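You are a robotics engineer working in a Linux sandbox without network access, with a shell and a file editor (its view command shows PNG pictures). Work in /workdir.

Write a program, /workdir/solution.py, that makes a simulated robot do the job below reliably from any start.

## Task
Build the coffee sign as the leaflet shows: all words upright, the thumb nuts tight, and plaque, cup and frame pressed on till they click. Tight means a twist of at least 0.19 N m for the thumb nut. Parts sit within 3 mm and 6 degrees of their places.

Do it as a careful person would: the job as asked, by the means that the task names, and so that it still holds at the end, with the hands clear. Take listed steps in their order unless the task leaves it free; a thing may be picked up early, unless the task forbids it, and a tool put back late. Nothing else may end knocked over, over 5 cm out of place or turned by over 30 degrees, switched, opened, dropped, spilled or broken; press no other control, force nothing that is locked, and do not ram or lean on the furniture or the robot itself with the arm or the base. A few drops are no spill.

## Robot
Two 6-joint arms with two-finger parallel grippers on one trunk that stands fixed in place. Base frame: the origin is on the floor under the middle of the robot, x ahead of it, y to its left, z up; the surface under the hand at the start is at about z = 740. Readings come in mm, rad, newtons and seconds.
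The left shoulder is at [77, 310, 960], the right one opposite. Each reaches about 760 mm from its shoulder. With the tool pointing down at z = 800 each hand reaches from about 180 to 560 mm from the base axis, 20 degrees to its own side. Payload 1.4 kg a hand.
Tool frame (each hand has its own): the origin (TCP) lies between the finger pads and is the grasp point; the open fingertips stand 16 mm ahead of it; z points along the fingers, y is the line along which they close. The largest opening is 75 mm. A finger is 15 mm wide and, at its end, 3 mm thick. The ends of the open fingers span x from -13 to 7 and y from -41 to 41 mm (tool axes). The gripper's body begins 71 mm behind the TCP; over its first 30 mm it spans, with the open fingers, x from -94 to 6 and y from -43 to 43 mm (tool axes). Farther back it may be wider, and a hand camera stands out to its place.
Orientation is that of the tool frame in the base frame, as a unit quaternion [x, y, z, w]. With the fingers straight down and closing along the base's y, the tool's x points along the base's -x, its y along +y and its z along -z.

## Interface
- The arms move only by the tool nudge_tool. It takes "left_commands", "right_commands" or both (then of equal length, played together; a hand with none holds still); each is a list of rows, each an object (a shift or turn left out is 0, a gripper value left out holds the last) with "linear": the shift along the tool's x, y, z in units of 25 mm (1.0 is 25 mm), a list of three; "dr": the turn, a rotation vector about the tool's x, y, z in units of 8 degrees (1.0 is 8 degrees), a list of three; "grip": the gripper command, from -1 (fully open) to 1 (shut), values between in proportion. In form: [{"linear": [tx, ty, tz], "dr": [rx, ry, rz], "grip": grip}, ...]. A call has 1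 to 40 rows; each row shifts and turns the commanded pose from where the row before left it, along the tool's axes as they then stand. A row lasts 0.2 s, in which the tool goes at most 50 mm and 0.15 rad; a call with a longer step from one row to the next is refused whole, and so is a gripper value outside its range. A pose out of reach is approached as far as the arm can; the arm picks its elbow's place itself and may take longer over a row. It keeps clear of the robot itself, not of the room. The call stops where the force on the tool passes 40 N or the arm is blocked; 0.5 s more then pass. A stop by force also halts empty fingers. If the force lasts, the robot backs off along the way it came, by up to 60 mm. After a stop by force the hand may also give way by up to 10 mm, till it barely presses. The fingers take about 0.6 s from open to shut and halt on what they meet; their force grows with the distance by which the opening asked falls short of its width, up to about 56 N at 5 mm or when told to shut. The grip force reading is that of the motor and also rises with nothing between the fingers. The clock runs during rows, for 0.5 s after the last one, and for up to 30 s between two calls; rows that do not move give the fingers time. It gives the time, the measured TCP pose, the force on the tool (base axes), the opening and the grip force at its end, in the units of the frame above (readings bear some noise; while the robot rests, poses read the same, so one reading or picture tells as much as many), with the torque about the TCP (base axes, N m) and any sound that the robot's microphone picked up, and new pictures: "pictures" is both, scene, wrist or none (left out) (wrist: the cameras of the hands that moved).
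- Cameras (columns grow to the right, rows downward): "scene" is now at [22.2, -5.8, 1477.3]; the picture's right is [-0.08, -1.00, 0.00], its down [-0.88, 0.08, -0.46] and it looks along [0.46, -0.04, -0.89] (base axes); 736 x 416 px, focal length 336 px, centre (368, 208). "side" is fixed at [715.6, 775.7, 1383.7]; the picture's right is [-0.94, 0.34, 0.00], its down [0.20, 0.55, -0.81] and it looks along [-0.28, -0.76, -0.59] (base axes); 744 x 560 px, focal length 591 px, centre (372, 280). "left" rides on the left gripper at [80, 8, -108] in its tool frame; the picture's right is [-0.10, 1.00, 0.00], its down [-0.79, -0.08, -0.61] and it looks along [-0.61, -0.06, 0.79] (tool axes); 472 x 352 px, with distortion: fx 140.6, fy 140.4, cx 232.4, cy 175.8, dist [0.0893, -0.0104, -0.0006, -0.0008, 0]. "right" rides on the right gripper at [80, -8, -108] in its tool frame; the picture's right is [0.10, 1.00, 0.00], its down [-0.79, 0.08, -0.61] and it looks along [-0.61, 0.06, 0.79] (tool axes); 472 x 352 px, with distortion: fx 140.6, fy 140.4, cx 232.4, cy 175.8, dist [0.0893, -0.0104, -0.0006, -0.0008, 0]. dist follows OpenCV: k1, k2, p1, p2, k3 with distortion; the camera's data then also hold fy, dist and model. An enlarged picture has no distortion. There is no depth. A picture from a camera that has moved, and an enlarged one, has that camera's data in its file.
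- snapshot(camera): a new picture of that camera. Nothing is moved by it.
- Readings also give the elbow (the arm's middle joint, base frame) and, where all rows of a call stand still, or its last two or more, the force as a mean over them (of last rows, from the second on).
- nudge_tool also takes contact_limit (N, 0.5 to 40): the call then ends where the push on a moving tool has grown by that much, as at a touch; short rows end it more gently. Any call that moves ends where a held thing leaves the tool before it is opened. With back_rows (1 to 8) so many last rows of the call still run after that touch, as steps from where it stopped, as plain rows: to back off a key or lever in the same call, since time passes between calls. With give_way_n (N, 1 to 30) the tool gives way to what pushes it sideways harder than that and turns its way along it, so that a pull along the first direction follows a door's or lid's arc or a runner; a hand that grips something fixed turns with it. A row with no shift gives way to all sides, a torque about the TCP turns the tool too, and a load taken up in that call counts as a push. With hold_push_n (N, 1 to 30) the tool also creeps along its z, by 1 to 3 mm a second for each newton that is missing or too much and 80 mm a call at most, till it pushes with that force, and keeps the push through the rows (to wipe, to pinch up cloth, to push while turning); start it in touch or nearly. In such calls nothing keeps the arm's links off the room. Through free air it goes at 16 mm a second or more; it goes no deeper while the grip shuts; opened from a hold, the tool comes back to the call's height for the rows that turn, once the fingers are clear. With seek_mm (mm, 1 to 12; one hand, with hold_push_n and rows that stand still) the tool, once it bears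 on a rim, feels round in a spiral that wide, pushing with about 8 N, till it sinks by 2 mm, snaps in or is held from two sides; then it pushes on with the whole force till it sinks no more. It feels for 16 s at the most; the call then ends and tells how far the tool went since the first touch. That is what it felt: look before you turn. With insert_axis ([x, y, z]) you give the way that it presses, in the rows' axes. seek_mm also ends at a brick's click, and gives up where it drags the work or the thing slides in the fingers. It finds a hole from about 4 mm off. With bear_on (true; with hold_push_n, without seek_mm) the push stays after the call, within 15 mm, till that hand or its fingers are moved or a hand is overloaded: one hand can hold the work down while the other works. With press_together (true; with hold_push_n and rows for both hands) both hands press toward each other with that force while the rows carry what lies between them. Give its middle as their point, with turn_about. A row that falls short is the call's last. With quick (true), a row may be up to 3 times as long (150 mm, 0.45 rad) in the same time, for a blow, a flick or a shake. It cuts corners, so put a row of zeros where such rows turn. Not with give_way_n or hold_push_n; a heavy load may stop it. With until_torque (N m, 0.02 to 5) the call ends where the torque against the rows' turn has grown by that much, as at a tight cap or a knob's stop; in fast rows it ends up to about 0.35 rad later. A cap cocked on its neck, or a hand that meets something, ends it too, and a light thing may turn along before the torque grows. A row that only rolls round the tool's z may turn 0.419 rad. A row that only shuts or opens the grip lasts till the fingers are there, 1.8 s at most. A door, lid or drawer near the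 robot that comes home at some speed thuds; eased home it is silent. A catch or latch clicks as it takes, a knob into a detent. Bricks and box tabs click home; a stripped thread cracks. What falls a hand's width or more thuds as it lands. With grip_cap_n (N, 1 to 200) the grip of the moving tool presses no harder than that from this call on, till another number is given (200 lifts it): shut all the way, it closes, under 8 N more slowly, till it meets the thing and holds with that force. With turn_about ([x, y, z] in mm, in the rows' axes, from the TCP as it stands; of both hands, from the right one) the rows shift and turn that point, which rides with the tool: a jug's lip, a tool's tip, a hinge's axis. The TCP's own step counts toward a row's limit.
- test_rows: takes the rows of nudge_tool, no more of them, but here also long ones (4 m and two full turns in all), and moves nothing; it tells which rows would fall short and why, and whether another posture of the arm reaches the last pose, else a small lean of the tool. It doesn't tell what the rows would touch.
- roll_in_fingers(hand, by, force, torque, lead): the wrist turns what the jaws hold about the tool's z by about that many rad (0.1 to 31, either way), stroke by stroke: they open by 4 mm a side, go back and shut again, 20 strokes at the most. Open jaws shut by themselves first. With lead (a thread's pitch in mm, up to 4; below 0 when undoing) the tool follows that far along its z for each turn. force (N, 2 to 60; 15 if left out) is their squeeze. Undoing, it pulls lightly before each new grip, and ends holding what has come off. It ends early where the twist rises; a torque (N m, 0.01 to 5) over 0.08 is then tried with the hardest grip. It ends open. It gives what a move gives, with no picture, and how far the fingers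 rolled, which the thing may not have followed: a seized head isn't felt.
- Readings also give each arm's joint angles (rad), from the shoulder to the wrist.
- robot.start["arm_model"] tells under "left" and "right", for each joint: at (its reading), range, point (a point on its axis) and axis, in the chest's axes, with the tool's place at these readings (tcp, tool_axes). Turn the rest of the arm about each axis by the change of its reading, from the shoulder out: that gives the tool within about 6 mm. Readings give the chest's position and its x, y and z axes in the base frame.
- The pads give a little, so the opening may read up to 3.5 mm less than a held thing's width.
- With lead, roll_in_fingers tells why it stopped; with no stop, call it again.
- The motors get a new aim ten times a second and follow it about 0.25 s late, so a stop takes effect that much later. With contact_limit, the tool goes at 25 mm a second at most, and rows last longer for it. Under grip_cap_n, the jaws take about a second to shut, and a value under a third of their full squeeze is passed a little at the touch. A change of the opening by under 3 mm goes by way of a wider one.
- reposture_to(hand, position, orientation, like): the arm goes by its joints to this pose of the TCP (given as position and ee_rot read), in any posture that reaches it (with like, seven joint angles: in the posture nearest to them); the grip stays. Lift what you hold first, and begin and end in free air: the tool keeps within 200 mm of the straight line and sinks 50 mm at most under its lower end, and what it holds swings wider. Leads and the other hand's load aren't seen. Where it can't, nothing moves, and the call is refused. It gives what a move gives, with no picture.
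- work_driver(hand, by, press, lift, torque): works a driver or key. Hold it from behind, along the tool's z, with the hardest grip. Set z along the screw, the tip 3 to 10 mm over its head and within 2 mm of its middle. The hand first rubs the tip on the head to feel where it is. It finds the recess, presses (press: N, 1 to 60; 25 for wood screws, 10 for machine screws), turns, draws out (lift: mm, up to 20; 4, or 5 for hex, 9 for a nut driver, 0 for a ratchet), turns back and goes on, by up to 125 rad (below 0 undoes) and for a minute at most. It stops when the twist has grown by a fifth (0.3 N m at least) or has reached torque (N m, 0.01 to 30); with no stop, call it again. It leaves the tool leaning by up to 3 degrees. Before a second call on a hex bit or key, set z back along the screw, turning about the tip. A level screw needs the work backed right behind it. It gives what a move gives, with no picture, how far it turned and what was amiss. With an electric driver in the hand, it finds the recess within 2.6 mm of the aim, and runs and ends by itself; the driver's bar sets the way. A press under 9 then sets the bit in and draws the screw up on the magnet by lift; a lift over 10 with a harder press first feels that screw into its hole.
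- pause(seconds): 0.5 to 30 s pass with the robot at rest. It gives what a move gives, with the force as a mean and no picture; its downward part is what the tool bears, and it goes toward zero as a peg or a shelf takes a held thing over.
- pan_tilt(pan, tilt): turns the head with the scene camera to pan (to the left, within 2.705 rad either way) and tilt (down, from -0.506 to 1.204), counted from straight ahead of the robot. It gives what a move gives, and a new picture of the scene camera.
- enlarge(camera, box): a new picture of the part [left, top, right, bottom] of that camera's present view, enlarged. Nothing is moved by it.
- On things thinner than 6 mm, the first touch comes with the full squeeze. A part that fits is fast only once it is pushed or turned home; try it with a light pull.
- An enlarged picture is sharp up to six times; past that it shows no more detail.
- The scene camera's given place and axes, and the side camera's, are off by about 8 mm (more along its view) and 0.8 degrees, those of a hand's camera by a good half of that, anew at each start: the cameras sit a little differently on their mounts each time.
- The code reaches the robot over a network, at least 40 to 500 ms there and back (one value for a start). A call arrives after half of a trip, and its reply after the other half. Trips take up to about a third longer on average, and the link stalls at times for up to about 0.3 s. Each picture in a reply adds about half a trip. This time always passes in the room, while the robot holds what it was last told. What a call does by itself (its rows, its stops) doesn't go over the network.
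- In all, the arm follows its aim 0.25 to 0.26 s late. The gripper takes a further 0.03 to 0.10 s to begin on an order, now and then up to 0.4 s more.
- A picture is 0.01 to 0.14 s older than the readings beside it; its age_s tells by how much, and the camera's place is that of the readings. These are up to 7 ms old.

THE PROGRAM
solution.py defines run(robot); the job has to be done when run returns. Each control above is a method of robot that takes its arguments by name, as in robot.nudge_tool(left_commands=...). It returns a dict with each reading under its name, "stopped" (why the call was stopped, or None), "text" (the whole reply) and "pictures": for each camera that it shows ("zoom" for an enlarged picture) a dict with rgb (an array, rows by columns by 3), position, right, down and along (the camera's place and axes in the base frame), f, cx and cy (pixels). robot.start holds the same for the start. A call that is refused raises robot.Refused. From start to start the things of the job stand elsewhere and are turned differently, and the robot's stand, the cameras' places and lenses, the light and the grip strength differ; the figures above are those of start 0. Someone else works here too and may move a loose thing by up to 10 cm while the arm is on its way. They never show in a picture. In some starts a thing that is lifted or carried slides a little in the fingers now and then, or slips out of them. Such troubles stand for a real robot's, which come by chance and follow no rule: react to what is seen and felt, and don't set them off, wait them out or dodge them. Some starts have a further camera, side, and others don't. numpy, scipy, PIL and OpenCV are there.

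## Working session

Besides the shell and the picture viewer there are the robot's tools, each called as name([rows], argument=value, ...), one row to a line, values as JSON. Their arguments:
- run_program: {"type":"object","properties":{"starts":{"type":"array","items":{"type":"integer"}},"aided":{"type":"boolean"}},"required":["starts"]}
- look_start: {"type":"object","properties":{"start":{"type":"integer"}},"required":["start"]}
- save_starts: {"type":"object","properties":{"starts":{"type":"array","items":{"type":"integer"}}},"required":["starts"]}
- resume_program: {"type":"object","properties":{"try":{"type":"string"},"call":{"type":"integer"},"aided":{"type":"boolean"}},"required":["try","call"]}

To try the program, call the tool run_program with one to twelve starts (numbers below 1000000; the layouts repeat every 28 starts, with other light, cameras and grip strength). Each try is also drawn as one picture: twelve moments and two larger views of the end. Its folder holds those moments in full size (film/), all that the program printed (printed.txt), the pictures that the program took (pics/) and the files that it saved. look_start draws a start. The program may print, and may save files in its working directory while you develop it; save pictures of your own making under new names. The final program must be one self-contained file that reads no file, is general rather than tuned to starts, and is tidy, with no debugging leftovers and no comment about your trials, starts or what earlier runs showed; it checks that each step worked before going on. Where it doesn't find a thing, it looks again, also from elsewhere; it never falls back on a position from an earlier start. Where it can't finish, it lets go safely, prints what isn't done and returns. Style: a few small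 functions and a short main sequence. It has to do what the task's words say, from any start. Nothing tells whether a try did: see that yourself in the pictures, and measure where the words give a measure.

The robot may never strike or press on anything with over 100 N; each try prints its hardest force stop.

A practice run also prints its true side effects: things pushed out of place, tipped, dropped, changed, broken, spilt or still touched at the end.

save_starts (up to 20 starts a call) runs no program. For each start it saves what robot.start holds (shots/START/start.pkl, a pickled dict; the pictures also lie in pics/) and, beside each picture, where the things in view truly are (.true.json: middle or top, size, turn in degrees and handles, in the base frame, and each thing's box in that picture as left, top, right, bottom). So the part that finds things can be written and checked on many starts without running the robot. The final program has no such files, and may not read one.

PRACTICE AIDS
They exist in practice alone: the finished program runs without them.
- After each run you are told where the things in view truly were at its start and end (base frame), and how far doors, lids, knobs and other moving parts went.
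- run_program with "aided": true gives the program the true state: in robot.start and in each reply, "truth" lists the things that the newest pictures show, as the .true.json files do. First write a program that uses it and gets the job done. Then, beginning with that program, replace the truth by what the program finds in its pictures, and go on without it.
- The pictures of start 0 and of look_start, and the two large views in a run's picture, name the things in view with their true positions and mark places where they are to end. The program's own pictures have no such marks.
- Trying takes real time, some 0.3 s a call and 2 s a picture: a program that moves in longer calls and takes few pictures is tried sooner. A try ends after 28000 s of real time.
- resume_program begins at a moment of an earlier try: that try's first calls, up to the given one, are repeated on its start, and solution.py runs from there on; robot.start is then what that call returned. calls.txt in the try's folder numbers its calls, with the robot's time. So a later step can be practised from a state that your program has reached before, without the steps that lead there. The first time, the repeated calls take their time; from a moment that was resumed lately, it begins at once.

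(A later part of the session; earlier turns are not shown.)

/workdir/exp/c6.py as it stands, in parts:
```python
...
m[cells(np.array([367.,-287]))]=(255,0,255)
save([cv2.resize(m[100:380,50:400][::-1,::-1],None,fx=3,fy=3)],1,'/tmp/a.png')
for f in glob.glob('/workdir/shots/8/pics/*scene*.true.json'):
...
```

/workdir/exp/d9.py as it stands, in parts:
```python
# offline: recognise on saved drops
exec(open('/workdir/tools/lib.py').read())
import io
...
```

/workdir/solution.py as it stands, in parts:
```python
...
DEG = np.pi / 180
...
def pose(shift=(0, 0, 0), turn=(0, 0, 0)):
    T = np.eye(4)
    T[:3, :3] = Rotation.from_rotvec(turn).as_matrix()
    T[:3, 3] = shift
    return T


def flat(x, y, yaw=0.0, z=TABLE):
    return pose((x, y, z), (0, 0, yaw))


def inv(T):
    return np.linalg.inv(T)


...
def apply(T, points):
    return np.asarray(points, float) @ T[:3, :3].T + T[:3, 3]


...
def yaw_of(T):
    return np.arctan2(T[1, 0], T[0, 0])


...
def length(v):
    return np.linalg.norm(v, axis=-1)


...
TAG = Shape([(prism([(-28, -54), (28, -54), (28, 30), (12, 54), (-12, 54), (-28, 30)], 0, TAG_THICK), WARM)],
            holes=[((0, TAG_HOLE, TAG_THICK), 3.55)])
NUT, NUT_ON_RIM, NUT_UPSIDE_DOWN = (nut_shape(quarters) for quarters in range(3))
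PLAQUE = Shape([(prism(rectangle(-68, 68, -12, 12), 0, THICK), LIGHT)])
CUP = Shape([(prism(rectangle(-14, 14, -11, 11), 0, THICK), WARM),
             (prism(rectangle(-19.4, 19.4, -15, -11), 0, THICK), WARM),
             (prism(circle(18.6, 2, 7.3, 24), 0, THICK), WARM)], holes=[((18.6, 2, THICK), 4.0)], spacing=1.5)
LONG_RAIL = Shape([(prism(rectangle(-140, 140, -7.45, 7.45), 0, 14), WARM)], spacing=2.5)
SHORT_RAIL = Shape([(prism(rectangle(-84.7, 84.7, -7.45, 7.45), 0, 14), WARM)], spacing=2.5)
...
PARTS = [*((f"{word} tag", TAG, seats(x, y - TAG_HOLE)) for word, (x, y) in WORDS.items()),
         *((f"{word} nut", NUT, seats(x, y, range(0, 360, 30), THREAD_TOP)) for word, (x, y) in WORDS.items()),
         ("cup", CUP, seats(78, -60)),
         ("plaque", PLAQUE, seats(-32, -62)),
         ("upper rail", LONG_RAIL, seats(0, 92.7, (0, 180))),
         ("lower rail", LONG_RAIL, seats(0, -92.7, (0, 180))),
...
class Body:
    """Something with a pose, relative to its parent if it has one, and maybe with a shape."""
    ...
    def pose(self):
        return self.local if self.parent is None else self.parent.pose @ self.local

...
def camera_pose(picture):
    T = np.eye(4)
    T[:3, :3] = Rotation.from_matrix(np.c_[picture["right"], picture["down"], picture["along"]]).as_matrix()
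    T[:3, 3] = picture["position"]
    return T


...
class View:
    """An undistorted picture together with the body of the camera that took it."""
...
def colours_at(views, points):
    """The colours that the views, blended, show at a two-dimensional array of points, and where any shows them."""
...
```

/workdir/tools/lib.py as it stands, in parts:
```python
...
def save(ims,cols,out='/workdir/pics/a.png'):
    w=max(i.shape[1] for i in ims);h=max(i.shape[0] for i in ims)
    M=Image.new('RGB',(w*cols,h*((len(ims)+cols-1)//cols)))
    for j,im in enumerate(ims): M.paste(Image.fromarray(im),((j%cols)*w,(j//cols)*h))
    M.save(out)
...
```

run_program(starts=[211,212,213,214,215,216,217,218,219,220,222,223])

```text
start 211: the program ran to its end; ended at 2474 s after 1165 calls; force stops 0; side effects: none; picture: runs/046_start211/film.png
truly, at the start (base frame, mm): sign board middle [585.0, -137.0, 758.0], turned -77.0 degrees; letter tag middle [567.0, 78.0, 745.0], turned -86.0 degrees; letter tag middle [534.0, 276.0, 745.0], turned -75.0 degrees; letter tag middle [581.0, 168.0, 745.0], turned -91.0 degrees; long frame rail middle [556.0, -338.0, 747.0], turned -2.0 degrees; short frame rail middle [613.0, -429.0, 747.0], turned -82.0 degrees; long frame rail middle [561.0, -377.0, 747.0], turned -1.0 degrees; short frame rail middle [542.0, -534.0, 747.0], turned 63.0 degrees; word plaque middle [391.0, -49.0, 747.0], turned -94.0 degrees; cup ornament middle [426.0, -439.0, 747.0], turned -49.0 degrees; thumb nut middle [648.0, 295.0, 747.0], turned -102.0 degrees; thumb nut middle [471.0, 63.0, 747.0], turned -50.0 degrees; thumb nut middle [487.0, 177.0, 747.0], turned -38.0 degrees
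truly, at the end (base frame, mm): sign board middle [441.0, -144.0, 758.0], turned -89.0 degrees; letter tag middle [458.0, -66.0, 759.0], turned -89.0 degrees; letter tag middle [459.0, -144.0, 759.0], turned -89.0 degrees; letter tag middle [461.0, -222.0, 759.0], turned -89.0 degrees; long frame rail middle [533.0, -142.0, 761.0], turned 91.0 degrees; short frame rail middle [444.0, -277.0, 761.0], turned -89.0 degrees; long frame rail middle [348.0, -146.0, 761.0], turned 91.0 degrees; short frame rail middle [438.0, -12.0, 761.0], turned 91.0 degrees; word plaque middle [378.0, -114.0, 761.0], turned -89.0 degrees; cup ornament middle [380.0, -226.0, 761.0], turned -90.0 degrees; thumb nut middle [498.0, -143.0, 772.0], turned 151.0 degrees; thumb nut middle [499.0, -221.0, 772.0], turned 171.0 degrees; thumb nut middle [496.0, -65.0, 772.0], turned -102.0 degrees; partition wall middle [481.0, -643.0, 783.0], turned -90.0 degrees
The sign is built.

start 212: the program ran to its end; ended at 2645 s after 1133 calls; force stops 0; side effects: none; picture: runs/046_start212/film.png
truly, at the start (base frame, mm): sign board middle [501.0, -129.0, 758.0], turned -94.0 degrees; letter tag middle [431.0, 84.0, 745.0], turned -90.0 degrees; letter tag middle [653.0, 202.0, 745.0], turned 116.0 degrees; letter tag middle [520.0, 199.0, 745.0], turned 91.0 degrees; long frame rail middle [442.0, -334.0, 747.0], turned -1.0 degrees; short frame rail middle [473.0, -426.0, 747.0], turned -89.0 degrees; long frame rail middle [496.0, -381.0, 747.0], turned -2.0 degrees; short frame rail middle [469.0, -526.0, 747.0], turned 97.0 degrees; word plaque middle [329.0, -40.0, 747.0], turned -121.0 degrees; cup ornament middle [321.0, -430.0, 747.0], turned -180.0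 degrees; thumb nut middle [302.0, 104.0, 747.0], turned -64.0 degrees; thumb nut middle [344.0, -142.0, 747.0], turned -64.0 degrees; thumb nut middle [454.0, 265.0, 747.0], turned 33.0 degrees
truly, at the end (base frame, mm): sign board middle [431.0, -129.0, 758.0], turned -95.0 degrees; letter tag middle [456.0, -54.0, 759.0], turned -95.0 degrees; letter tag middle [450.0, -131.0, 759.0], turned -95.0 degrees; letter tag middle [443.0, -209.0, 759.0], turned -95.0 degrees; long frame rail middle [339.0, -121.0, 761.0], turned 85.0 degrees; short frame rail middle [420.0, -261.0, 761.0], turned -95.0 degrees; long frame rail middle [523.0, -137.0, 761.0], turned 85.0 degrees; short frame rail middle [442.0, 3.0, 761.0], turned 85.0 degrees; word plaque middle [372.0, -92.0, 761.0], turned -95.0 degrees; cup ornament middle [362.0, -205.0, 761.0], turned -96.0 degrees; thumb nut middle [481.0, -212.0, 772.0], turned 72.0 degrees; thumb nut middle [488.0, -134.0, 772.0], turned -168.0 degrees; thumb nut middle [494.0, -56.0, 772.0], turned -44.0 degrees; partition wall middle [381.0, -643.0, 783.0], turned -90.0 degrees; end wall middle [436.0, -643.0, 787.0], turned -90.0 degrees; porch railing middle [381.0, -757.0, 767.0], turned -90.0 degrees
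The sign is built.

start 213: the program ran to its end; ended at 2697 s after 1178 calls; force stops 0; side effects: none; picture: runs/046_start213/film.png
truly, at the start (base frame, mm): sign board middle [548.0, -87.0, 758.0], turned -97.0 degrees; letter tag middle [545.0, 111.0, 745.0], turned -86.0 degrees; letter tag middle [693.0, 278.0, 745.0], turned 128.0 degrees; letter tag middle [543.0, 231.0, 745.0], turned -109.0 degrees; long frame rail middle [488.0, -272.0, 747.0], turned -1.0 degrees; short frame rail middle [412.0, -401.0, 747.0], turned 79.0 degrees; long frame rail middle [524.0, -330.0, 747.0], turned 0.0 degrees; short frame rail middle [708.0, -440.0, 747.0], turned 84.0 degrees; word plaque middle [360.0, 198.0, 747.0], turned -107.0 degrees; cup ornament middle [363.0, -135.0, 747.0], turned -88.0 degrees; thumb nut middle [372.0, 303.0, 747.0], turned -20.0 degrees; thumb nut middle [387.0, -52.0, 747.0], turned 118.0 degrees; thumb nut middle [433.0, 118.0, 747.0], turned 29.0 degrees; partition wall middle [431.0, -593.0, 783.0], turned -90.0 degrees; end wall middle [486.0, -593.0, 787.0], turned -90.0 degrees
truly, at the end (base frame, mm): sign board middle [434.0, -73.0, 758.0], turned -88.0 degrees; letter tag middle [451.0, 6.0, 759.0], turned -88.0 degrees; letter tag middle [453.0, -73.0, 759.0], turned -89.0 degrees; letter tag middle [455.0, -151.0, 759.0], turned -89.0 degrees; long frame rail middle [342.0, -75.0, 761.0], turned 92.0 degrees; short frame rail middle [438.0, -205.0, 761.0], turned 92.0 degrees; long frame rail middle [527.0, -70.0, 761.0], turned 91.0 degrees; short frame rail middle [431.0, 60.0, 761.0], turned -89.0 degrees; word plaque middle [371.0, -42.0, 761.0], turned -88.0 degrees; cup ornament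 middle [374.0, -155.0, 761.0], turned -88.0 degrees; thumb nut middle [489.0, 7.0, 772.0], turned 20.0 degrees; thumb nut middle [491.0, -71.0, 772.0], turned 124.0 degrees; thumb nut middle [493.0, -149.0, 772.0], turned -76.0 degrees; partition wall middle [431.0, -593.0, 783.0], turned -90.0 degrees; end wall middle [486.0, -593.0, 787.0], turned -90.0 degrees; porch railing middle [431.0, -707.0, 767.0], turned -90.0 degrees
The sign is built.

start 214: the program ran to its end; ended at 2962 s after 1209 calls; force stops 0; side effects: none; picture: runs/046_start214/film.png
truly, at the start (base frame, mm): sign board middle [547.0, -78.0, 758.0], turned -94.0 degrees; letter tag middle [596.0, 122.0, 745.0], turned -83.0 degrees; letter tag middle [395.0, 322.0, 745.0], turned -118.0 degrees; letter tag middle [612.0, 206.0, 745.0], turned -92.0 degrees; long frame rail middle [515.0, -281.0, 747.0], turned 5.0 degrees; short frame rail middle [492.0, -380.0, 747.0], turned -94.0 degrees; long frame rail middle [464.0, -328.0, 747.0], turned -2.0 degrees; short frame rail middle [610.0, -472.0, 747.0], turned 123.0 degrees; word plaque middle [375.0, 9.0, 747.0], turned 58.0 degrees; cup ornament middle [346.0, -223.0, 747.0], turned 19.0 degrees; thumb nut middle [347.0, 223.0, 747.0], turned -155.0 degrees; thumb nut middle [427.0, 118.0, 747.0], turned 144.0 degrees; thumb nut middle [359.0, 169.0, 747.0], turned -110.0 degrees
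truly, at the end (base frame, mm): sign board middle [442.0, -73.0, 758.0], turned -88.0 degrees; letter tag middle [459.0, 5.0, 759.0], turned -88.0 degrees; letter tag middle [461.0, -72.0, 759.0], turned -88.0 degrees; letter tag middle [465.0, -150.0, 759.0], turned -88.0 degrees; long frame rail middle [350.0, -76.0, 761.0], turned 92.0 degrees; short frame rail middle [438.0, 60.0, 761.0], turned -88.0 degrees; long frame rail middle [535.0, -69.0, 761.0], turned 92.0 degrees; short frame rail middle [447.0, -205.0, 761.0], turned 92.0 degrees; word plaque middle [379.0, -43.0, 761.0], turned -88.0 degrees; cup ornament middle [383.0, -156.0, 761.0], turned -89.0 degrees; thumb nut middle [497.0, 7.0, 772.0], turned 83.0 degrees; thumb nut middle [499.0, -71.0, 772.0], turned 23.0 degrees; thumb nut middle [502.0, -149.0, 772.0], turned 169.0 degrees; partition wall middle [431.0, -593.0, 783.0], turned -90.0 degrees; end wall middle [486.0, -593.0, 787.0], turned -90.0 degrees; porch railing middle [431.0, -707.0, 767.0], turned -90.0 degrees
The sign is built.

start 215: the program ran to its end; ended at 2753 s after 1360 calls; force stops 0; side effects: none; picture: runs/046_start215/film.png
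truly, at the start (base frame, mm): sign board middle [556.0, 50.0, 758.0], turned -94.0 degrees; letter tag middle [565.0, 257.0, 745.0], turned 93.0 degrees; letter tag middle [534.0, 408.0, 745.0], turned -55.0 degrees; letter tag middle [654.0, 366.0, 745.0], turned 162.0 degrees; long frame rail middle [515.0, -131.0, 747.0], turned 2.0 degrees; short frame rail middle [423.0, -232.0, 747.0], turned -91.0 degrees; long frame rail middle [550.0, -187.0, 747.0], turned -5.0 degrees; short frame rail middle [524.0, -293.0, 747.0], turned 78.0 degrees; word plaque middle [367.0, 216.0, 747.0], turned -126.0 degrees; cup ornament middle [395.0, 2.0, 747.0], turned 119.0 degrees; thumb nut middle [436.0, 394.0, 747.0], turned 1.0 degrees; thumb nut middle [452.0, 247.0, 747.0], turned -46.0 degrees; thumb nut middle [632.0, 463.0, 747.0], turned -100.0 degrees; partition wall middle [431.0, -443.0, 783.0], turned -90.0 degrees; end wall middle [486.0, -443.0, 787.0], turned -90.0 degrees; porch railing middle [431.0, -557.0, 767.0], turned -90.0 degrees
truly, at the end (base frame, mm): sign board middle [451.0, 35.0, 758.0], turned -113.0 degrees; letter tag middle [498.0, 100.0, 759.0], turned -113.0 degrees; letter tag middle [468.0, 28.0, 759.0], turned -113.0 degrees; letter tag middle [438.0, -44.0, 759.0], turned -113.0 degrees; long frame rail middle [366.0, 71.0, 761.0], turned 67.0 degrees; short frame rail middle [400.0, -87.0, 761.0], turned -113.0 degrees; long frame rail middle [537.0, 0.0, 761.0], turned 67.0 degrees; short frame rail middle [502.0, 157.0, 761.0], turned -113.0 degrees; word plaque middle [406.0, 89.0, 761.0], turned -113.0 degrees; cup ornament middle [362.0, -15.0, 761.0], turned -113.0 degrees; thumb nut middle [534.0, 85.0, 772.0],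 turned 89.0 degrees; thumb nut middle [504.0, 13.0, 772.0], turned 85.0 degrees; thumb nut middle [474.0, -59.0, 772.0], turned 143.0 degrees; partition wall middle [431.0, -443.0, 783.0], turned -90.0 degrees; porch railing middle [431.0, -557.0, 767.0], turned -90.0 degrees; model bed middle [381.0, -675.0, 758.0], turned -95.0 degrees
Mishap: no hand can get at the lower rail.
The sign is built.

start 216: the program ran to its end; ended at 2369 s after 1166 calls; force stops 0; side effects: none; picture: runs/046_start216/film.png
truly, at the start (base frame, mm): sign board middle [514.0, -141.0, 758.0], turned -83.0 degrees; letter tag middle [494.0, 79.0, 745.0], turned -77.0 degrees; letter tag middle [595.0, 220.0, 745.0], turned 59.0 degrees; letter tag middle [316.0, 159.0, 745.0], turned -173.0 degrees; long frame rail middle [483.0, -345.0, 747.0], turned -176.0 degrees; short frame rail middle [433.0, -443.0, 747.0], turned -95.0 degrees; long frame rail middle [457.0, -541.0, 747.0], turned -1.0 degrees; short frame rail middle [470.0, -508.0, 747.0], turned -91.0 degrees; word plaque middle [312.0, -214.0, 747.0], turned 114.0 degrees; cup ornament middle [475.0, -394.0, 747.0], turned 8.0 degrees; thumb nut middle [392.0, 97.0, 747.0], turned -58.0 degrees; thumb nut middle [357.0, 39.0, 747.0], turned 139.0 degrees; thumb nut middle [427.0, 166.0, 747.0], turned -93.0 degrees; partition wall middle [381.0, -643.0, 783.0], turned -90.0 degrees; end wall middle [436.0, -643.0, 787.0], turned -90.0 degrees
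truly, at the end (base frame, mm): sign board middle [456.0, -137.0, 758.0], turned -85.0 degrees; letter tag middle [468.0, -58.0, 759.0], turned -85.0 degrees; letter tag middle [476.0, -136.0, 759.0], turned -85.0 degrees; letter tag middle [482.0, -213.0, 759.0], turned -85.0 degrees; long frame rail middle [364.0, -145.0, 761.0], turned -85.0 degrees; short frame rail middle [468.0, -269.0, 761.0], turned -85.0 degrees; long frame rail middle [548.0, -129.0, 761.0], turned 95.0 degrees; short frame rail middle [445.0, -5.0, 761.0], turned -85.0 degrees; word plaque middle [392.0, -111.0, 761.0], turned -85.0 degrees; cup ornament middle [401.0, -223.0, 761.0], turned -86.0 degrees; thumb nut middle [520.0, -210.0, 772.0], turned 56.0 degrees; thumb nut middle [513.0, -132.0, 772.0], turned 142.0 degrees; thumb nut middle [506.0, -54.0, 772.0], turned 51.0 degrees; partition wall middle [381.0, -643.0, 783.0], turned -90.0 degrees; end wall middle [436.0, -643.0, 787.0], turned -90.0 degrees; porch railing middle [381.0, -757.0, 767.0], turned -90.0 degrees
The sign is built.

start 217: the program ran to its end; ended at 2662 s after 1299 calls; force stops 0; side effects: none; picture: runs/046_start217/film.png
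truly, at the start (base frame, mm): sign board middle [530.0, 4.0, 758.0], turned -93.0 degrees; letter tag middle [571.0, 214.0, 745.0], turned -99.0 degrees; letter tag middle [522.0, 330.0, 745.0], turned 134.0 degrees; letter tag middle [385.0, 407.0, 745.0], turned 49.0 degrees; long frame rail middle [507.0, -183.0, 747.0], turned -4.0 degrees; short frame rail middle [363.0, -291.0, 747.0], turned -77.0 degrees; long frame rail middle [469.0, -234.0, 747.0], turned 0.0 degrees; short frame rail middle [527.0, -391.0, 747.0], turned -85.0 degrees; word plaque middle [329.0, 13.0, 747.0], turned 99.0 degrees; cup ornament middle [288.0, -152.0, 747.0], turned 178.0 degrees; thumb nut middle [376.0, 284.0, 747.0], turned 99.0 degrees; thumb nut middle [409.0, 195.0, 747.0], turned -124.0 degrees; thumb nut middle [304.0, 296.0, 747.0], turned 65.0 degrees; partition wall middle [381.0, -493.0, 783.0], turned -90.0 degrees; end wall middle [436.0, -493.0, 787.0], turned -90.0 degrees
truly, at the end (base frame, mm): sign board middle [439.0, 4.0, 758.0], turned -95.0 degrees; letter tag middle [466.0, 80.0, 759.0], turned -96.0 degrees; letter tag middle [458.0, 2.0, 759.0], turned -95.0 degrees; letter tag middle [451.0, -76.0, 759.0], turned -95.0 degrees; long frame rail middle [347.0, 13.0, 761.0], turned 84.0 degrees; short frame rail middle [427.0, -128.0, 761.0], turned -95.0 degrees; long frame rail middle [532.0, -5.0, 761.0], turned 85.0 degrees; short frame rail middle [452.0, 136.0, 761.0], turned 85.0 degrees; word plaque middle [381.0, 42.0, 761.0], turned -96.0 degrees; cup ornament middle [370.0, -71.0, 761.0], turned -96.0 degrees; thumb nut middle [489.0, -79.0, 772.0], turned 41.0 degrees; thumb nut middle [496.0, -1.0, 772.0], turned 89.0 degrees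; thumb nut middle [504.0, 76.0, 772.0], turned 72.0 degrees; partition wall middle [381.0, -493.0, 783.0], turned -90.0 degrees; porch railing middle [381.0, -607.0, 767.0], turned -90.0 degrees; end wall middle [436.0, -493.0, 787.0], turned -90.0 degrees
The sign is built.

start 218: the program ran to its end; ended at 2818 s after 1398 calls; force stops 0; side effects: none; picture: runs/046_start218/film.png
truly, at the start (base frame, mm): sign board middle [552.0, 11.0, 758.0], turned -86.0 degrees; letter tag middle [429.0, 257.0, 745.0], turned 98.0 degrees; letter tag middle [559.0, 416.0, 745.0], turned -76.0 degrees; letter tag middle [615.0, 235.0, 745.0], turned 115.0 degrees; long frame rail middle [518.0, -169.0, 747.0], turned 2.0 degrees; short frame rail middle [472.0, -318.0, 747.0], turned -95.0 degrees; long frame rail middle [538.0, -221.0, 747.0], turned 0.0 degrees; short frame rail middle [631.0, -394.0, 747.0], turned -90.0 degrees; word plaque middle [370.0, 108.0, 747.0], turned -79.0 degrees; cup ornament middle [356.0, -2.0, 747.0], turned 132.0 degrees; thumb nut middle [672.0, 476.0, 747.0], turned -90.0 degrees; thumb nut middle [375.0, 359.0, 747.0], turned 136.0 degrees; thumb nut middle [525.0, 228.0, 747.0], turned -97.0 degrees
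truly, at the end (base frame, mm): sign board middle [450.0, -8.0, 758.0], turned -97.0 degrees; letter tag middle [479.0, 66.0, 759.0], turned -97.0 degrees; letter tag middle [468.0, -10.0, 759.0], turned -97.0 degrees; letter tag middle [459.0, -88.0, 759.0], turned -97.0 degrees; long frame rail middle [358.0, 4.0, 761.0], turned 83.0 degrees; short frame rail middle [433.0, -139.0, 761.0], turned -98.0 degrees; long frame rail middle [542.0, -20.0, 761.0], turned 83.0 degrees; short frame rail middle [467.0, 123.0, 761.0], turned -98.0 degrees; word plaque middle [393.0, 32.0, 761.0], turned -97.0 degrees; cup ornament middle [378.0, -80.0, 761.0], turned -98.0 degrees; thumb nut middle [497.0, -93.0, 772.0], turned 161.0 degrees; thumb nut middle [517.0, 62.0, 772.0], turned -30.0 degrees; thumb nut middle [507.0, -15.0, 772.0], turned 164.0 degrees; partition wall middle [431.0, -493.0, 783.0], turned -90.0 degrees; porch railing middle [431.0, -607.0, 767.0], turned -90.0 degrees; end wall middle [486.0, -493.0, 787.0], turned -90.0 degrees
Mishap: the plaque is not where it should be.
The sign is built.

start 219: the program ran to its end; ended at 2659 s after 1235 calls; force stops 0; side effects: none; picture: runs/046_start219/film.png
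truly, at the start (base frame, mm): sign board middle [482.0, -75.0, 758.0], turned -89.0 degrees; letter tag middle [491.0, 127.0, 745.0], turned -95.0 degrees; letter tag middle [675.0, 247.0, 745.0], turned 95.0 degrees; letter tag middle [509.0, 254.0, 745.0], turned -101.0 degrees; long frame rail middle [470.0, -283.0, 747.0], turned -2.0 degrees; short frame rail middle [509.0, -398.0, 747.0], turned -83.0 degrees; long frame rail middle [546.0, -339.0, 747.0], turned -179.0 degrees; short frame rail middle [496.0, -478.0, 747.0], turned -99.0 degrees; word plaque middle [326.0, -55.0, 747.0], turned -76.0 degrees; cup ornament middle [287.0, -246.0, 747.0], turned 164.0 degrees; thumb nut middle [379.0, 125.0, 747.0], turned 23.0 degrees; thumb nut middle [387.0, 266.0, 747.0], turned 147.0 degrees; thumb nut middle [319.0, 69.0, 747.0], turned -70.0 degrees; partition wall middle [381.0, -593.0, 783.0], turned -90.0 degrees; end wall middle [436.0, -593.0, 787.0], turned -90.0 degrees
truly, at the end (base frame, mm): sign board middle [450.0, -73.0, 758.0], turned -88.0 degrees; letter tag middle [466.0, 5.0, 759.0], turned -88.0 degrees; letter tag middle [469.0, -73.0, 759.0], turned -88.0 degrees; letter tag middle [472.0, -151.0, 759.0], turned -88.0 degrees; long frame rail middle [358.0, -77.0, 761.0], turned 92.0 degrees; short frame rail middle [455.0, -206.0, 761.0], turned -88.0 degrees; long frame rail middle [542.0, -70.0, 761.0], turned -88.0 degrees; short frame rail middle [445.0, 59.0, 761.0], turned -88.0 degrees; word plaque middle [387.0, -44.0, 761.0], turned -88.0 degrees; cup ornament middle [391.0, -157.0, 761.0], turned -88.0 degrees; thumb nut middle [507.0, -71.0, 772.0], turned 172.0 degrees; thumb nut middle [504.0, 7.0, 772.0],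 turned 106.0 degrees; thumb nut middle [510.0, -149.0, 772.0], turned -7.0 degrees; partition wall middle [381.0, -593.0, 783.0], turned -90.0 degrees; end wall middle [436.0, -593.0, 787.0], turned -90.0 degrees; porch railing middle [381.0, -707.0, 767.0], turned -90.0 degrees
The sign is built.

start 220: the program ran to its end; ended at 2718 s after 1273 calls; force stops 0; side effects: none; picture: runs/046_start220/film.png
truly, at the start (base frame, mm): sign board middle [578.0, -25.0, 758.0], turned -83.0 degrees; letter tag middle [541.0, 217.0, 745.0], turned 106.0 degrees; letter tag middle [649.0, 325.0, 745.0], turned -89.0 degrees; letter tag middle [421.0, 313.0, 745.0], turned 84.0 degrees; long frame rail middle [542.0, -234.0, 747.0], turned -2.0 degrees; short frame rail middle [501.0, -358.0, 747.0], turned -76.0 degrees; long frame rail middle [474.0, -284.0, 747.0], turned -2.0 degrees; short frame rail middle [718.0, -439.0, 747.0], turned -72.0 degrees; word plaque middle [397.0, -58.0, 747.0], turned -89.0 degrees; cup ornament middle [359.0, -199.0, 747.0], turned -54.0 degrees; thumb nut middle [429.0, 151.0, 747.0], turned 109.0 degrees; thumb nut middle [395.0, 379.0, 747.0], turned 87.0 degrees; thumb nut middle [350.0, 226.0, 747.0], turned -56.0 degrees; partition wall middle [431.0, -543.0, 783.0], turned -90.0 degrees; end wall middle [486.0, -543.0, 787.0], turned -90.0 degrees; porch railing middle [431.0, -657.0, 767.0], turned -90.0 degrees
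truly, at the end (base frame, mm): sign board middle [445.0, -33.0, 758.0], turned -85.0 degrees; letter tag middle [457.0, 46.0, 759.0], turned -85.0 degrees; letter tag middle [464.0, -32.0, 759.0], turned -85.0 degrees; letter tag middle [470.0, -109.0, 759.0], turned -85.0 degrees; long frame rail middle [353.0, -40.0, 761.0], turned 95.0 degrees; short frame rail middle [434.0, 99.0, 761.0], turned -86.0 degrees; long frame rail middle [537.0, -25.0, 761.0], turned 95.0 degrees; short frame rail middle [456.0, -165.0, 761.0], turned -85.0 degrees; word plaque middle [381.0, -6.0, 761.0], turned -85.0 degrees; cup ornament middle [390.0, -119.0, 761.0], turned -85.0 degrees; thumb nut middle [508.0, -106.0, 772.0], turned -37.0 degrees; thumb nut middle [502.0, -28.0, 772.0], turned 109.0 degrees; thumb nut middle [496.0, 50.0, 772.0], turned -67.0 degrees; partition wall middle [431.0, -543.0, 783.0], turned -90.0 degrees; porch railing middle [431.0, -657.0, 767.0], turned -90.0 degrees; end wall middle [486.0, -543.0, 787.0], turned -90.0 degrees
Mishap: the CO tag slipped out of the fingers.
Mishap: the EE tag slipped out of the fingers.
Mishap: the EE tag slipped out of the fingers.
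The sign is built.

start 222: the program ran to its end; ended at 2843 s after 1291 calls; force stops 0; side effects: none; picture: runs/046_start222/film.png
truly, at the start (base frame, mm): sign board middle [454.0, -37.0, 758.0], turned -85.0 degrees; letter tag middle [435.0, 164.0, 745.0], turned -96.0 degrees; letter tag middle [345.0, 367.0, 745.0], turned -81.0 degrees; letter tag middle [512.0, 285.0, 745.0], turned -103.0 degrees; long frame rail middle [420.0, -218.0, 747.0], turned -2.0 degrees; short frame rail middle [437.0, -318.0, 747.0], turned -88.0 degrees; long frame rail middle [375.0, -271.0, 747.0], turned -3.0 degrees; short frame rail middle [595.0, -421.0, 747.0], turned 72.0 degrees; word plaque middle [268.0, 72.0, 747.0], turned -107.0 degrees; cup ornament middle [299.0, -117.0, 747.0], turned -126.0 degrees; thumb nut middle [582.0, 361.0, 747.0], turned 86.0 degrees; thumb nut middle [318.0, 221.0, 747.0], turned -26.0 degrees; thumb nut middle [339.0, 300.0, 747.0], turned 85.0 degrees; partition wall middle [331.0, -543.0, 783.0], turned -90.0 degrees
truly, at the end (base frame, mm): sign board middle [434.0, -39.0, 758.0], turned -95.0 degrees; letter tag middle [459.0, 37.0, 759.0], turned -95.0 degrees; letter tag middle [452.0, -41.0, 759.0], turned -95.0 degrees; letter tag middle [446.0, -119.0, 759.0], turned -95.0 degrees; long frame rail middle [526.0, -47.0, 761.0], turned 85.0 degrees; short frame rail middle [423.0, -171.0, 761.0], turned -95.0 degrees; long frame rail middle [342.0, -31.0, 761.0], turned 85.0 degrees; short frame rail middle [445.0, 93.0, 761.0], turned 85.0 degrees; word plaque middle [375.0, -2.0, 761.0], turned -95.0 degrees; cup ornament middle [365.0, -114.0, 761.0], turned -95.0 degrees; thumb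 nut middle [491.0, -44.0, 772.0], turned 49.0 degrees; thumb nut middle [484.0, -122.0, 772.0], turned 163.0 degrees; thumb nut middle [497.0, 34.0, 772.0], turned 103.0 degrees; partition wall middle [331.0, -543.0, 783.0], turned -90.0 degrees; end wall middle [386.0, -543.0, 787.0], turned -90.0 degrees; porch railing middle [331.0, -657.0, 767.0], turned -90.0 degrees
Mishap: the EE nut is not where it should be.
The sign is built.

start 223: the program ran to its end; ended at 2528 s after 1181 calls; force stops 0; side effects: none; picture: runs/046_start223/film.png
truly, at the start (base frame, mm): sign board middle [482.0, 57.0, 758.0], turned 89.0 degrees; letter tag middle [379.0, 264.0, 745.0], turned -98.0 degrees; letter tag middle [550.0, 482.0, 745.0], turned -86.0 degrees; letter tag middle [569.0, 351.0, 745.0], turned -106.0 degrees; long frame rail middle [383.0, -118.0, 747.0], turned 0.0 degrees; short frame rail middle [293.0, -14.0, 747.0], turned 133.0 degrees; long frame rail middle [420.0, -204.0, 747.0], turned 4.0 degrees; short frame rail middle [507.0, -259.0, 747.0], turned -84.0 degrees; word plaque middle [277.0, 143.0, 747.0], turned -88.0 degrees; cup ornament middle [293.0, -309.0, 747.0], turned 127.0 degrees; thumb nut middle [342.0, 179.0, 747.0], turned 49.0 degrees; thumb nut middle [365.0, 406.0, 747.0], turned 160.0 degrees; thumb nut middle [294.0, 462.0, 747.0], turned 154.0 degrees; partition wall middle [331.0, -443.0, 783.0], turned -90.0 degrees; end wall middle [386.0, -443.0, 787.0], turned -90.0 degrees
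truly, at the end (base frame, mm): sign board middle [449.0, 39.0, 758.0], turned 76.0 degrees; letter tag middle [411.0, -32.0, 759.0], turned 75.0 degrees; letter tag middle [431.0, 43.0, 759.0], turned 76.0 degrees; letter tag middle [450.0, 119.0, 759.0], turned 76.0 degrees; long frame rail middle [538.0, 16.0, 761.0], turned 76.0 degrees; short frame rail middle [482.0, 168.0, 761.0], turned -104.0 degrees; long frame rail middle [359.0, 62.0, 761.0], turned 75.0 degrees; short frame rail middle [416.0, -89.0, 761.0], turned -105.0 degrees; word plaque middle [501.0, -7.0, 761.0], turned 75.0 degrees; cup ornament middle [529.0, 102.0, 761.0], turned 76.0 degrees; thumb nut middle [413.0, 129.0, 772.0], turned -145.0 degrees; thumb nut middle [394.0, 53.0, 772.0], turned 7.0 degrees; thumb nut middle [374.0, -22.0, 772.0], turned -28.0 degrees; partition wall middle [331.0, -443.0, 783.0], turned -90.0 degrees; porch railing middle [331.0, -557.0, 767.0], turned -90.0 degrees; model bed middle [281.0, -675.0, 758.0], turned -95.0 degrees
Mishap: the CO tag slipped out of the fingers.
The sign is built.
```

```bash
cd /workdir && export OMP_NUM_THREADS=1 && cat > exp/v46.py <<'EOF'
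exec(open('/workdir/tools/lib.py').read())
# board; 3 tags; long, short, long, short rail; plaque; cup; 3 nuts  (x, y, yaw)
E={211:"441 -144 -89;458 -66 -89;459 -144 -89;461 -222 -89;533 -142 91;444 -277 -89;348 -146 91;438 -12 91;378 -114 -89;380 -226 -90;498 -143 0;499 -221 0;496 -65 0",
212:"431 -129 -95;456 -54 -95;450 -131 -95;443 -209 -95;339 -121 85;420 -261 -95;523 -137 85;442 3 85;372 -92 -95;362 -205 -96;481 -212 0;488 -134 0;494 -56 0",
213:"434 -73 -88;451 6 -88;453 -73 -89;455 -151 -89;342 -75 92;438 -205 92;527 -70 91;431 60 -89;371 -42 -88;374 -155 -88;489 7 0;491 -71 0;493 -149 0",
214:"442 -73 -88;459 5 -88;461 -72 -88;465 -150 -88;350 -76 92;438 60 -88;535 -69 92;447 -205 92;379 -43 -88;383 -156 -89;497 7 0;499 -71 0;502 -149 0",
215:"451 35 -113;498 100 -113;468 28 -113;438 -44 -113;366 71 67;400 -87 -113;537 0 67;502 157 -113;406 89 -113;362 -15 -113;534 85 0;504 13 0;474 -59 0",
216:"456 -137 -85;468 -58 -85;476 -136 -85;482 -213 -85;364 -145 -85;468 -269 -85;548 -129 95;445 -5 -85;392 -111 -85;401 -223 -86;520 -210 0;513 -132 0;506 -54 0",
217:"439 4 -95;466 80 -96;458 2 -95;451 -76 -95;347 13 84;427 -128 -95;532 -5 85;452 136 85;381 42 -96;370 -71 -96;489 -79 0;496 -1 0;504 76 0",
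218:"450 -8 -97;479 66 -97;468 -10 -97;459 -88 -97;358 4 83;433 -139 -98;542 -20 83;467 123 -98;393 32 -97;378 -80 -98;497 -93 0;517 62 0;507 -15 0",
219:"450 -73 -88;466 5 -88;469 -73 -88;472 -151 -88;358 -77 92;455 -206 -88;542 -70 -88;445 59 -88;387 -44 -88;391 -157 -88;507 -71 0;504 7 0;510 -149 0",
220:"445 -33 -85;457 46 -85;464 -32 -85;470 -109 -85;353 -40 95;434 99 -86;537 -25 95;456 -165 -85;381 -6 -85;390 -119 -85;508 -106 0;502 -28 0;496 50 0",
222:"434 -39 -95;459 37 -95;452 -41 -95;446 -119 -95;526 -47 85;423 -171 -95;342 -31 85;445 93 85;375 -2 -95;365 -114 -95;491 -44 0;484 -122 0;497 34 0",
223:"449 39 76;411 -32 75;431 43 76;450 119 76;538 16 76;482 168 -104;359 62 75;416 -89 -105;501 -7 75;529 102 76;413 129 0;394 53 0;374 -22 0"}
S=[TAG]*3+[LONG_RAIL,SHORT_RAIL]*2+[PLAQUE,CUP]+[NUT]*3; out=[]
for s,t in E.items():
    r=[list(map(float,p.split())) for p in t.split(';')]; B=flat(r[0][0],r[0][1],r[0][2]*DEG); d=[]; a=[]
    for sh,(x,y,w) in zip(S,r[1:]):
        T=inv(B)@flat(x,y,(w+90*(sh is SHORT_RAIL))*DEG)@pose((-3.8,2,0) if sh is CUP else (0,0,0))
        c=[(length((T-q)[:2,3]),0 if sh is NUT else abs(yaw_of(inv(q)@T))/DEG) for _,h,qs in PARTS if h is sh for q in qs]; m=min(c,key=sum); d.append(m[0]); a.append(m[1])
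    print(s,'worst mm %.1f deg %.1f'%(max(d),max(a)))
    fs=sorted(glob.glob(f'/workdir/runs/046_start{s}/pics/*zoom.png'),key=lambda f:int(os.path.basename(f).split('_')[0]))[-6:]
    vs=[View(p,Body(camera_pose(p))) for p in map(load,fs)]
    v,u=np.mgrid[160:-160:-.8,-190:190:.8]; im=np.uint8(colours_at(vs,apply(B,np.dstack([u,v,0*u+24])))[0]); cv2.putText(im,str(s),(3,24),0,.8,(255,255,0),2); out.append(im)
save(out,4,'/tmp/a.png')
EOF
python3 exp/v46.py; cmp solution.py runs/046_start223/solution.py && echo "delivered = tested"; ls runs/046_start215/pics | grep scene.png | sort -n | tr '\n' ' '
```

```text
211 worst mm 1.1 deg 1.0
212 worst mm 1.3 deg 1.0
213 worst mm 2.1 deg 1.0
214 worst mm 1.3 deg 1.0
215 worst mm 1.4 deg 0.0
216 worst mm 1.3 deg 1.0
217 worst mm 1.6 deg 1.0
218 worst mm 1.6 deg 1.0
219 worst mm 1.0 deg 0.0
220 worst mm 1.1 deg 1.0
222 worst mm 1.1 deg 0.0
223 worst mm 1.4 deg 1.0
delivered = tested
000_scene.png 004_scene.png 115_scene.png 249_scene.png 1184_scene.png 1424_scene.png 
```

View /tmp/a.png

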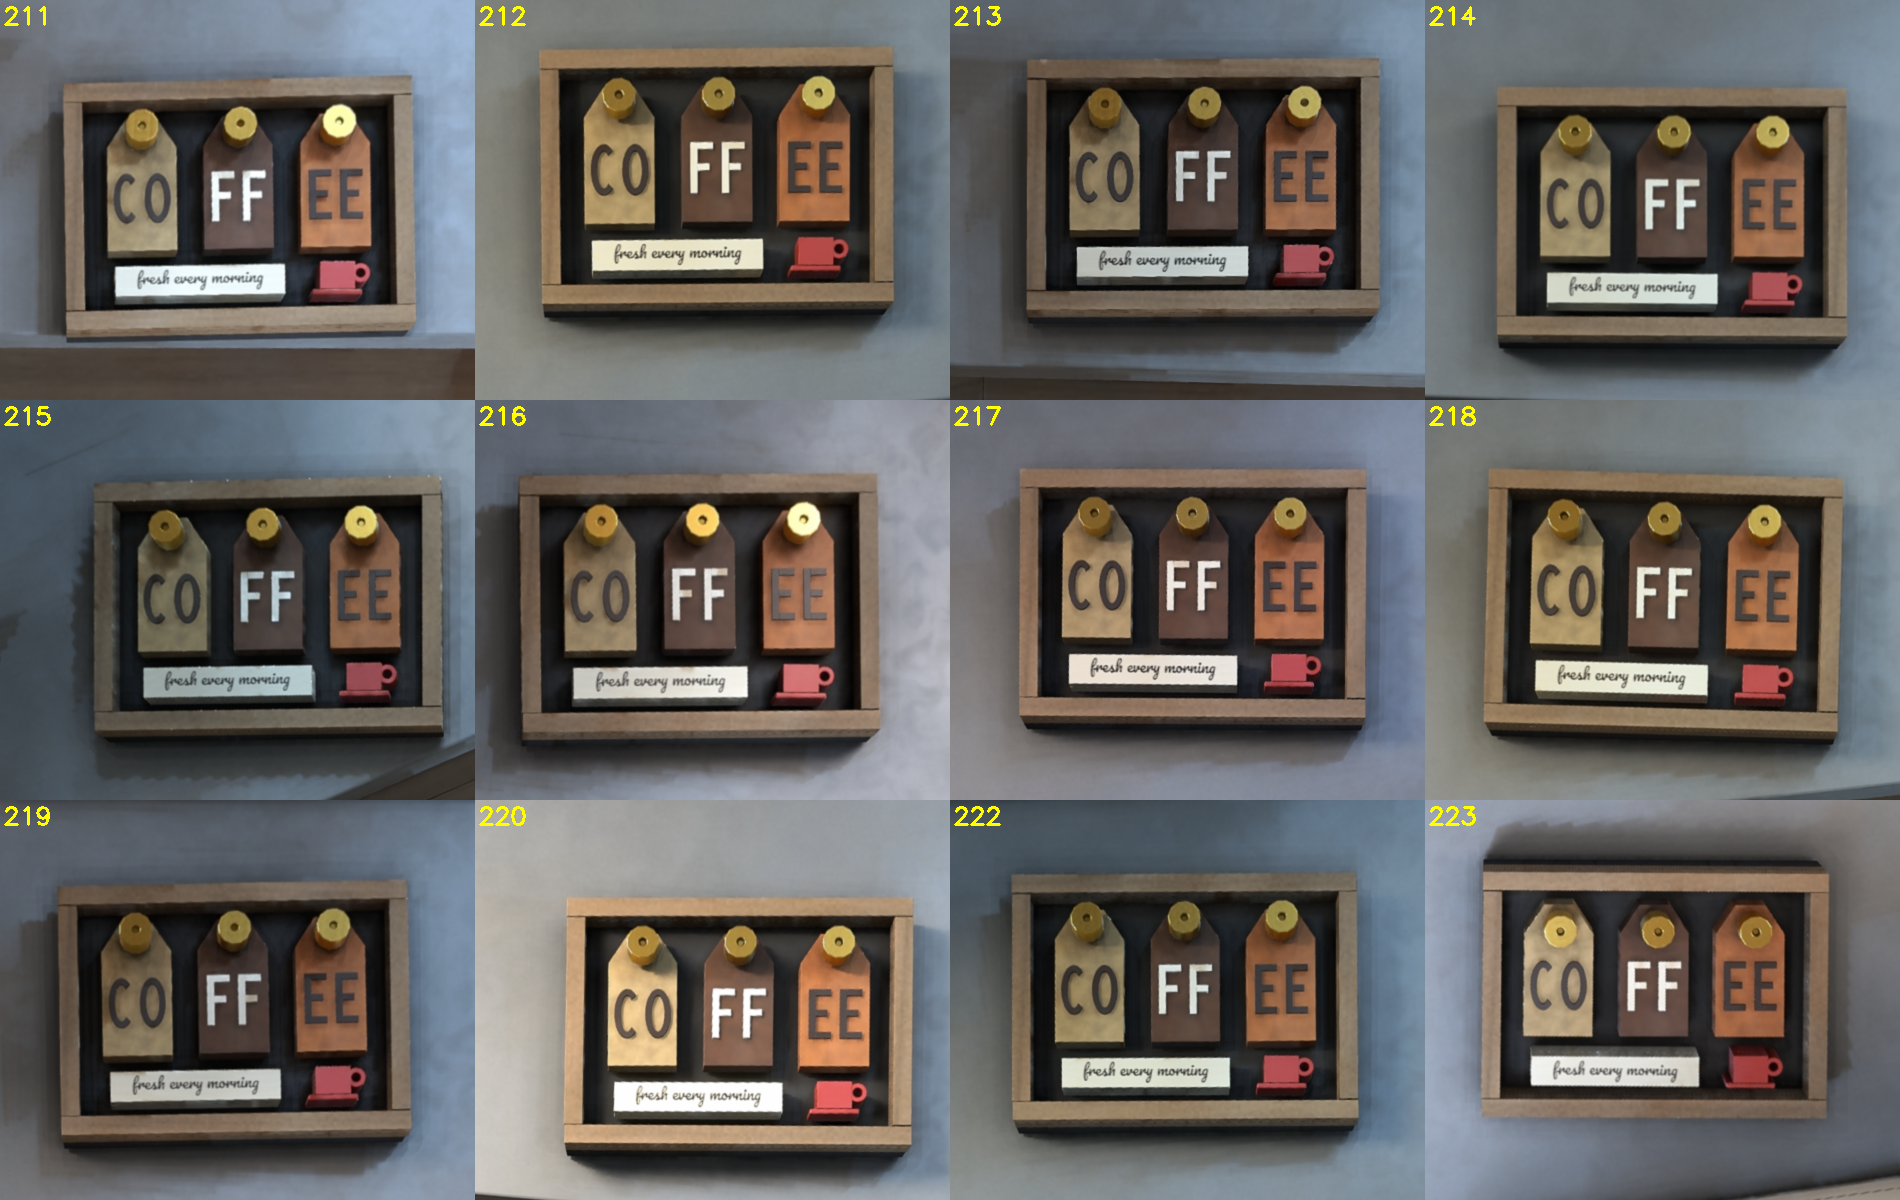

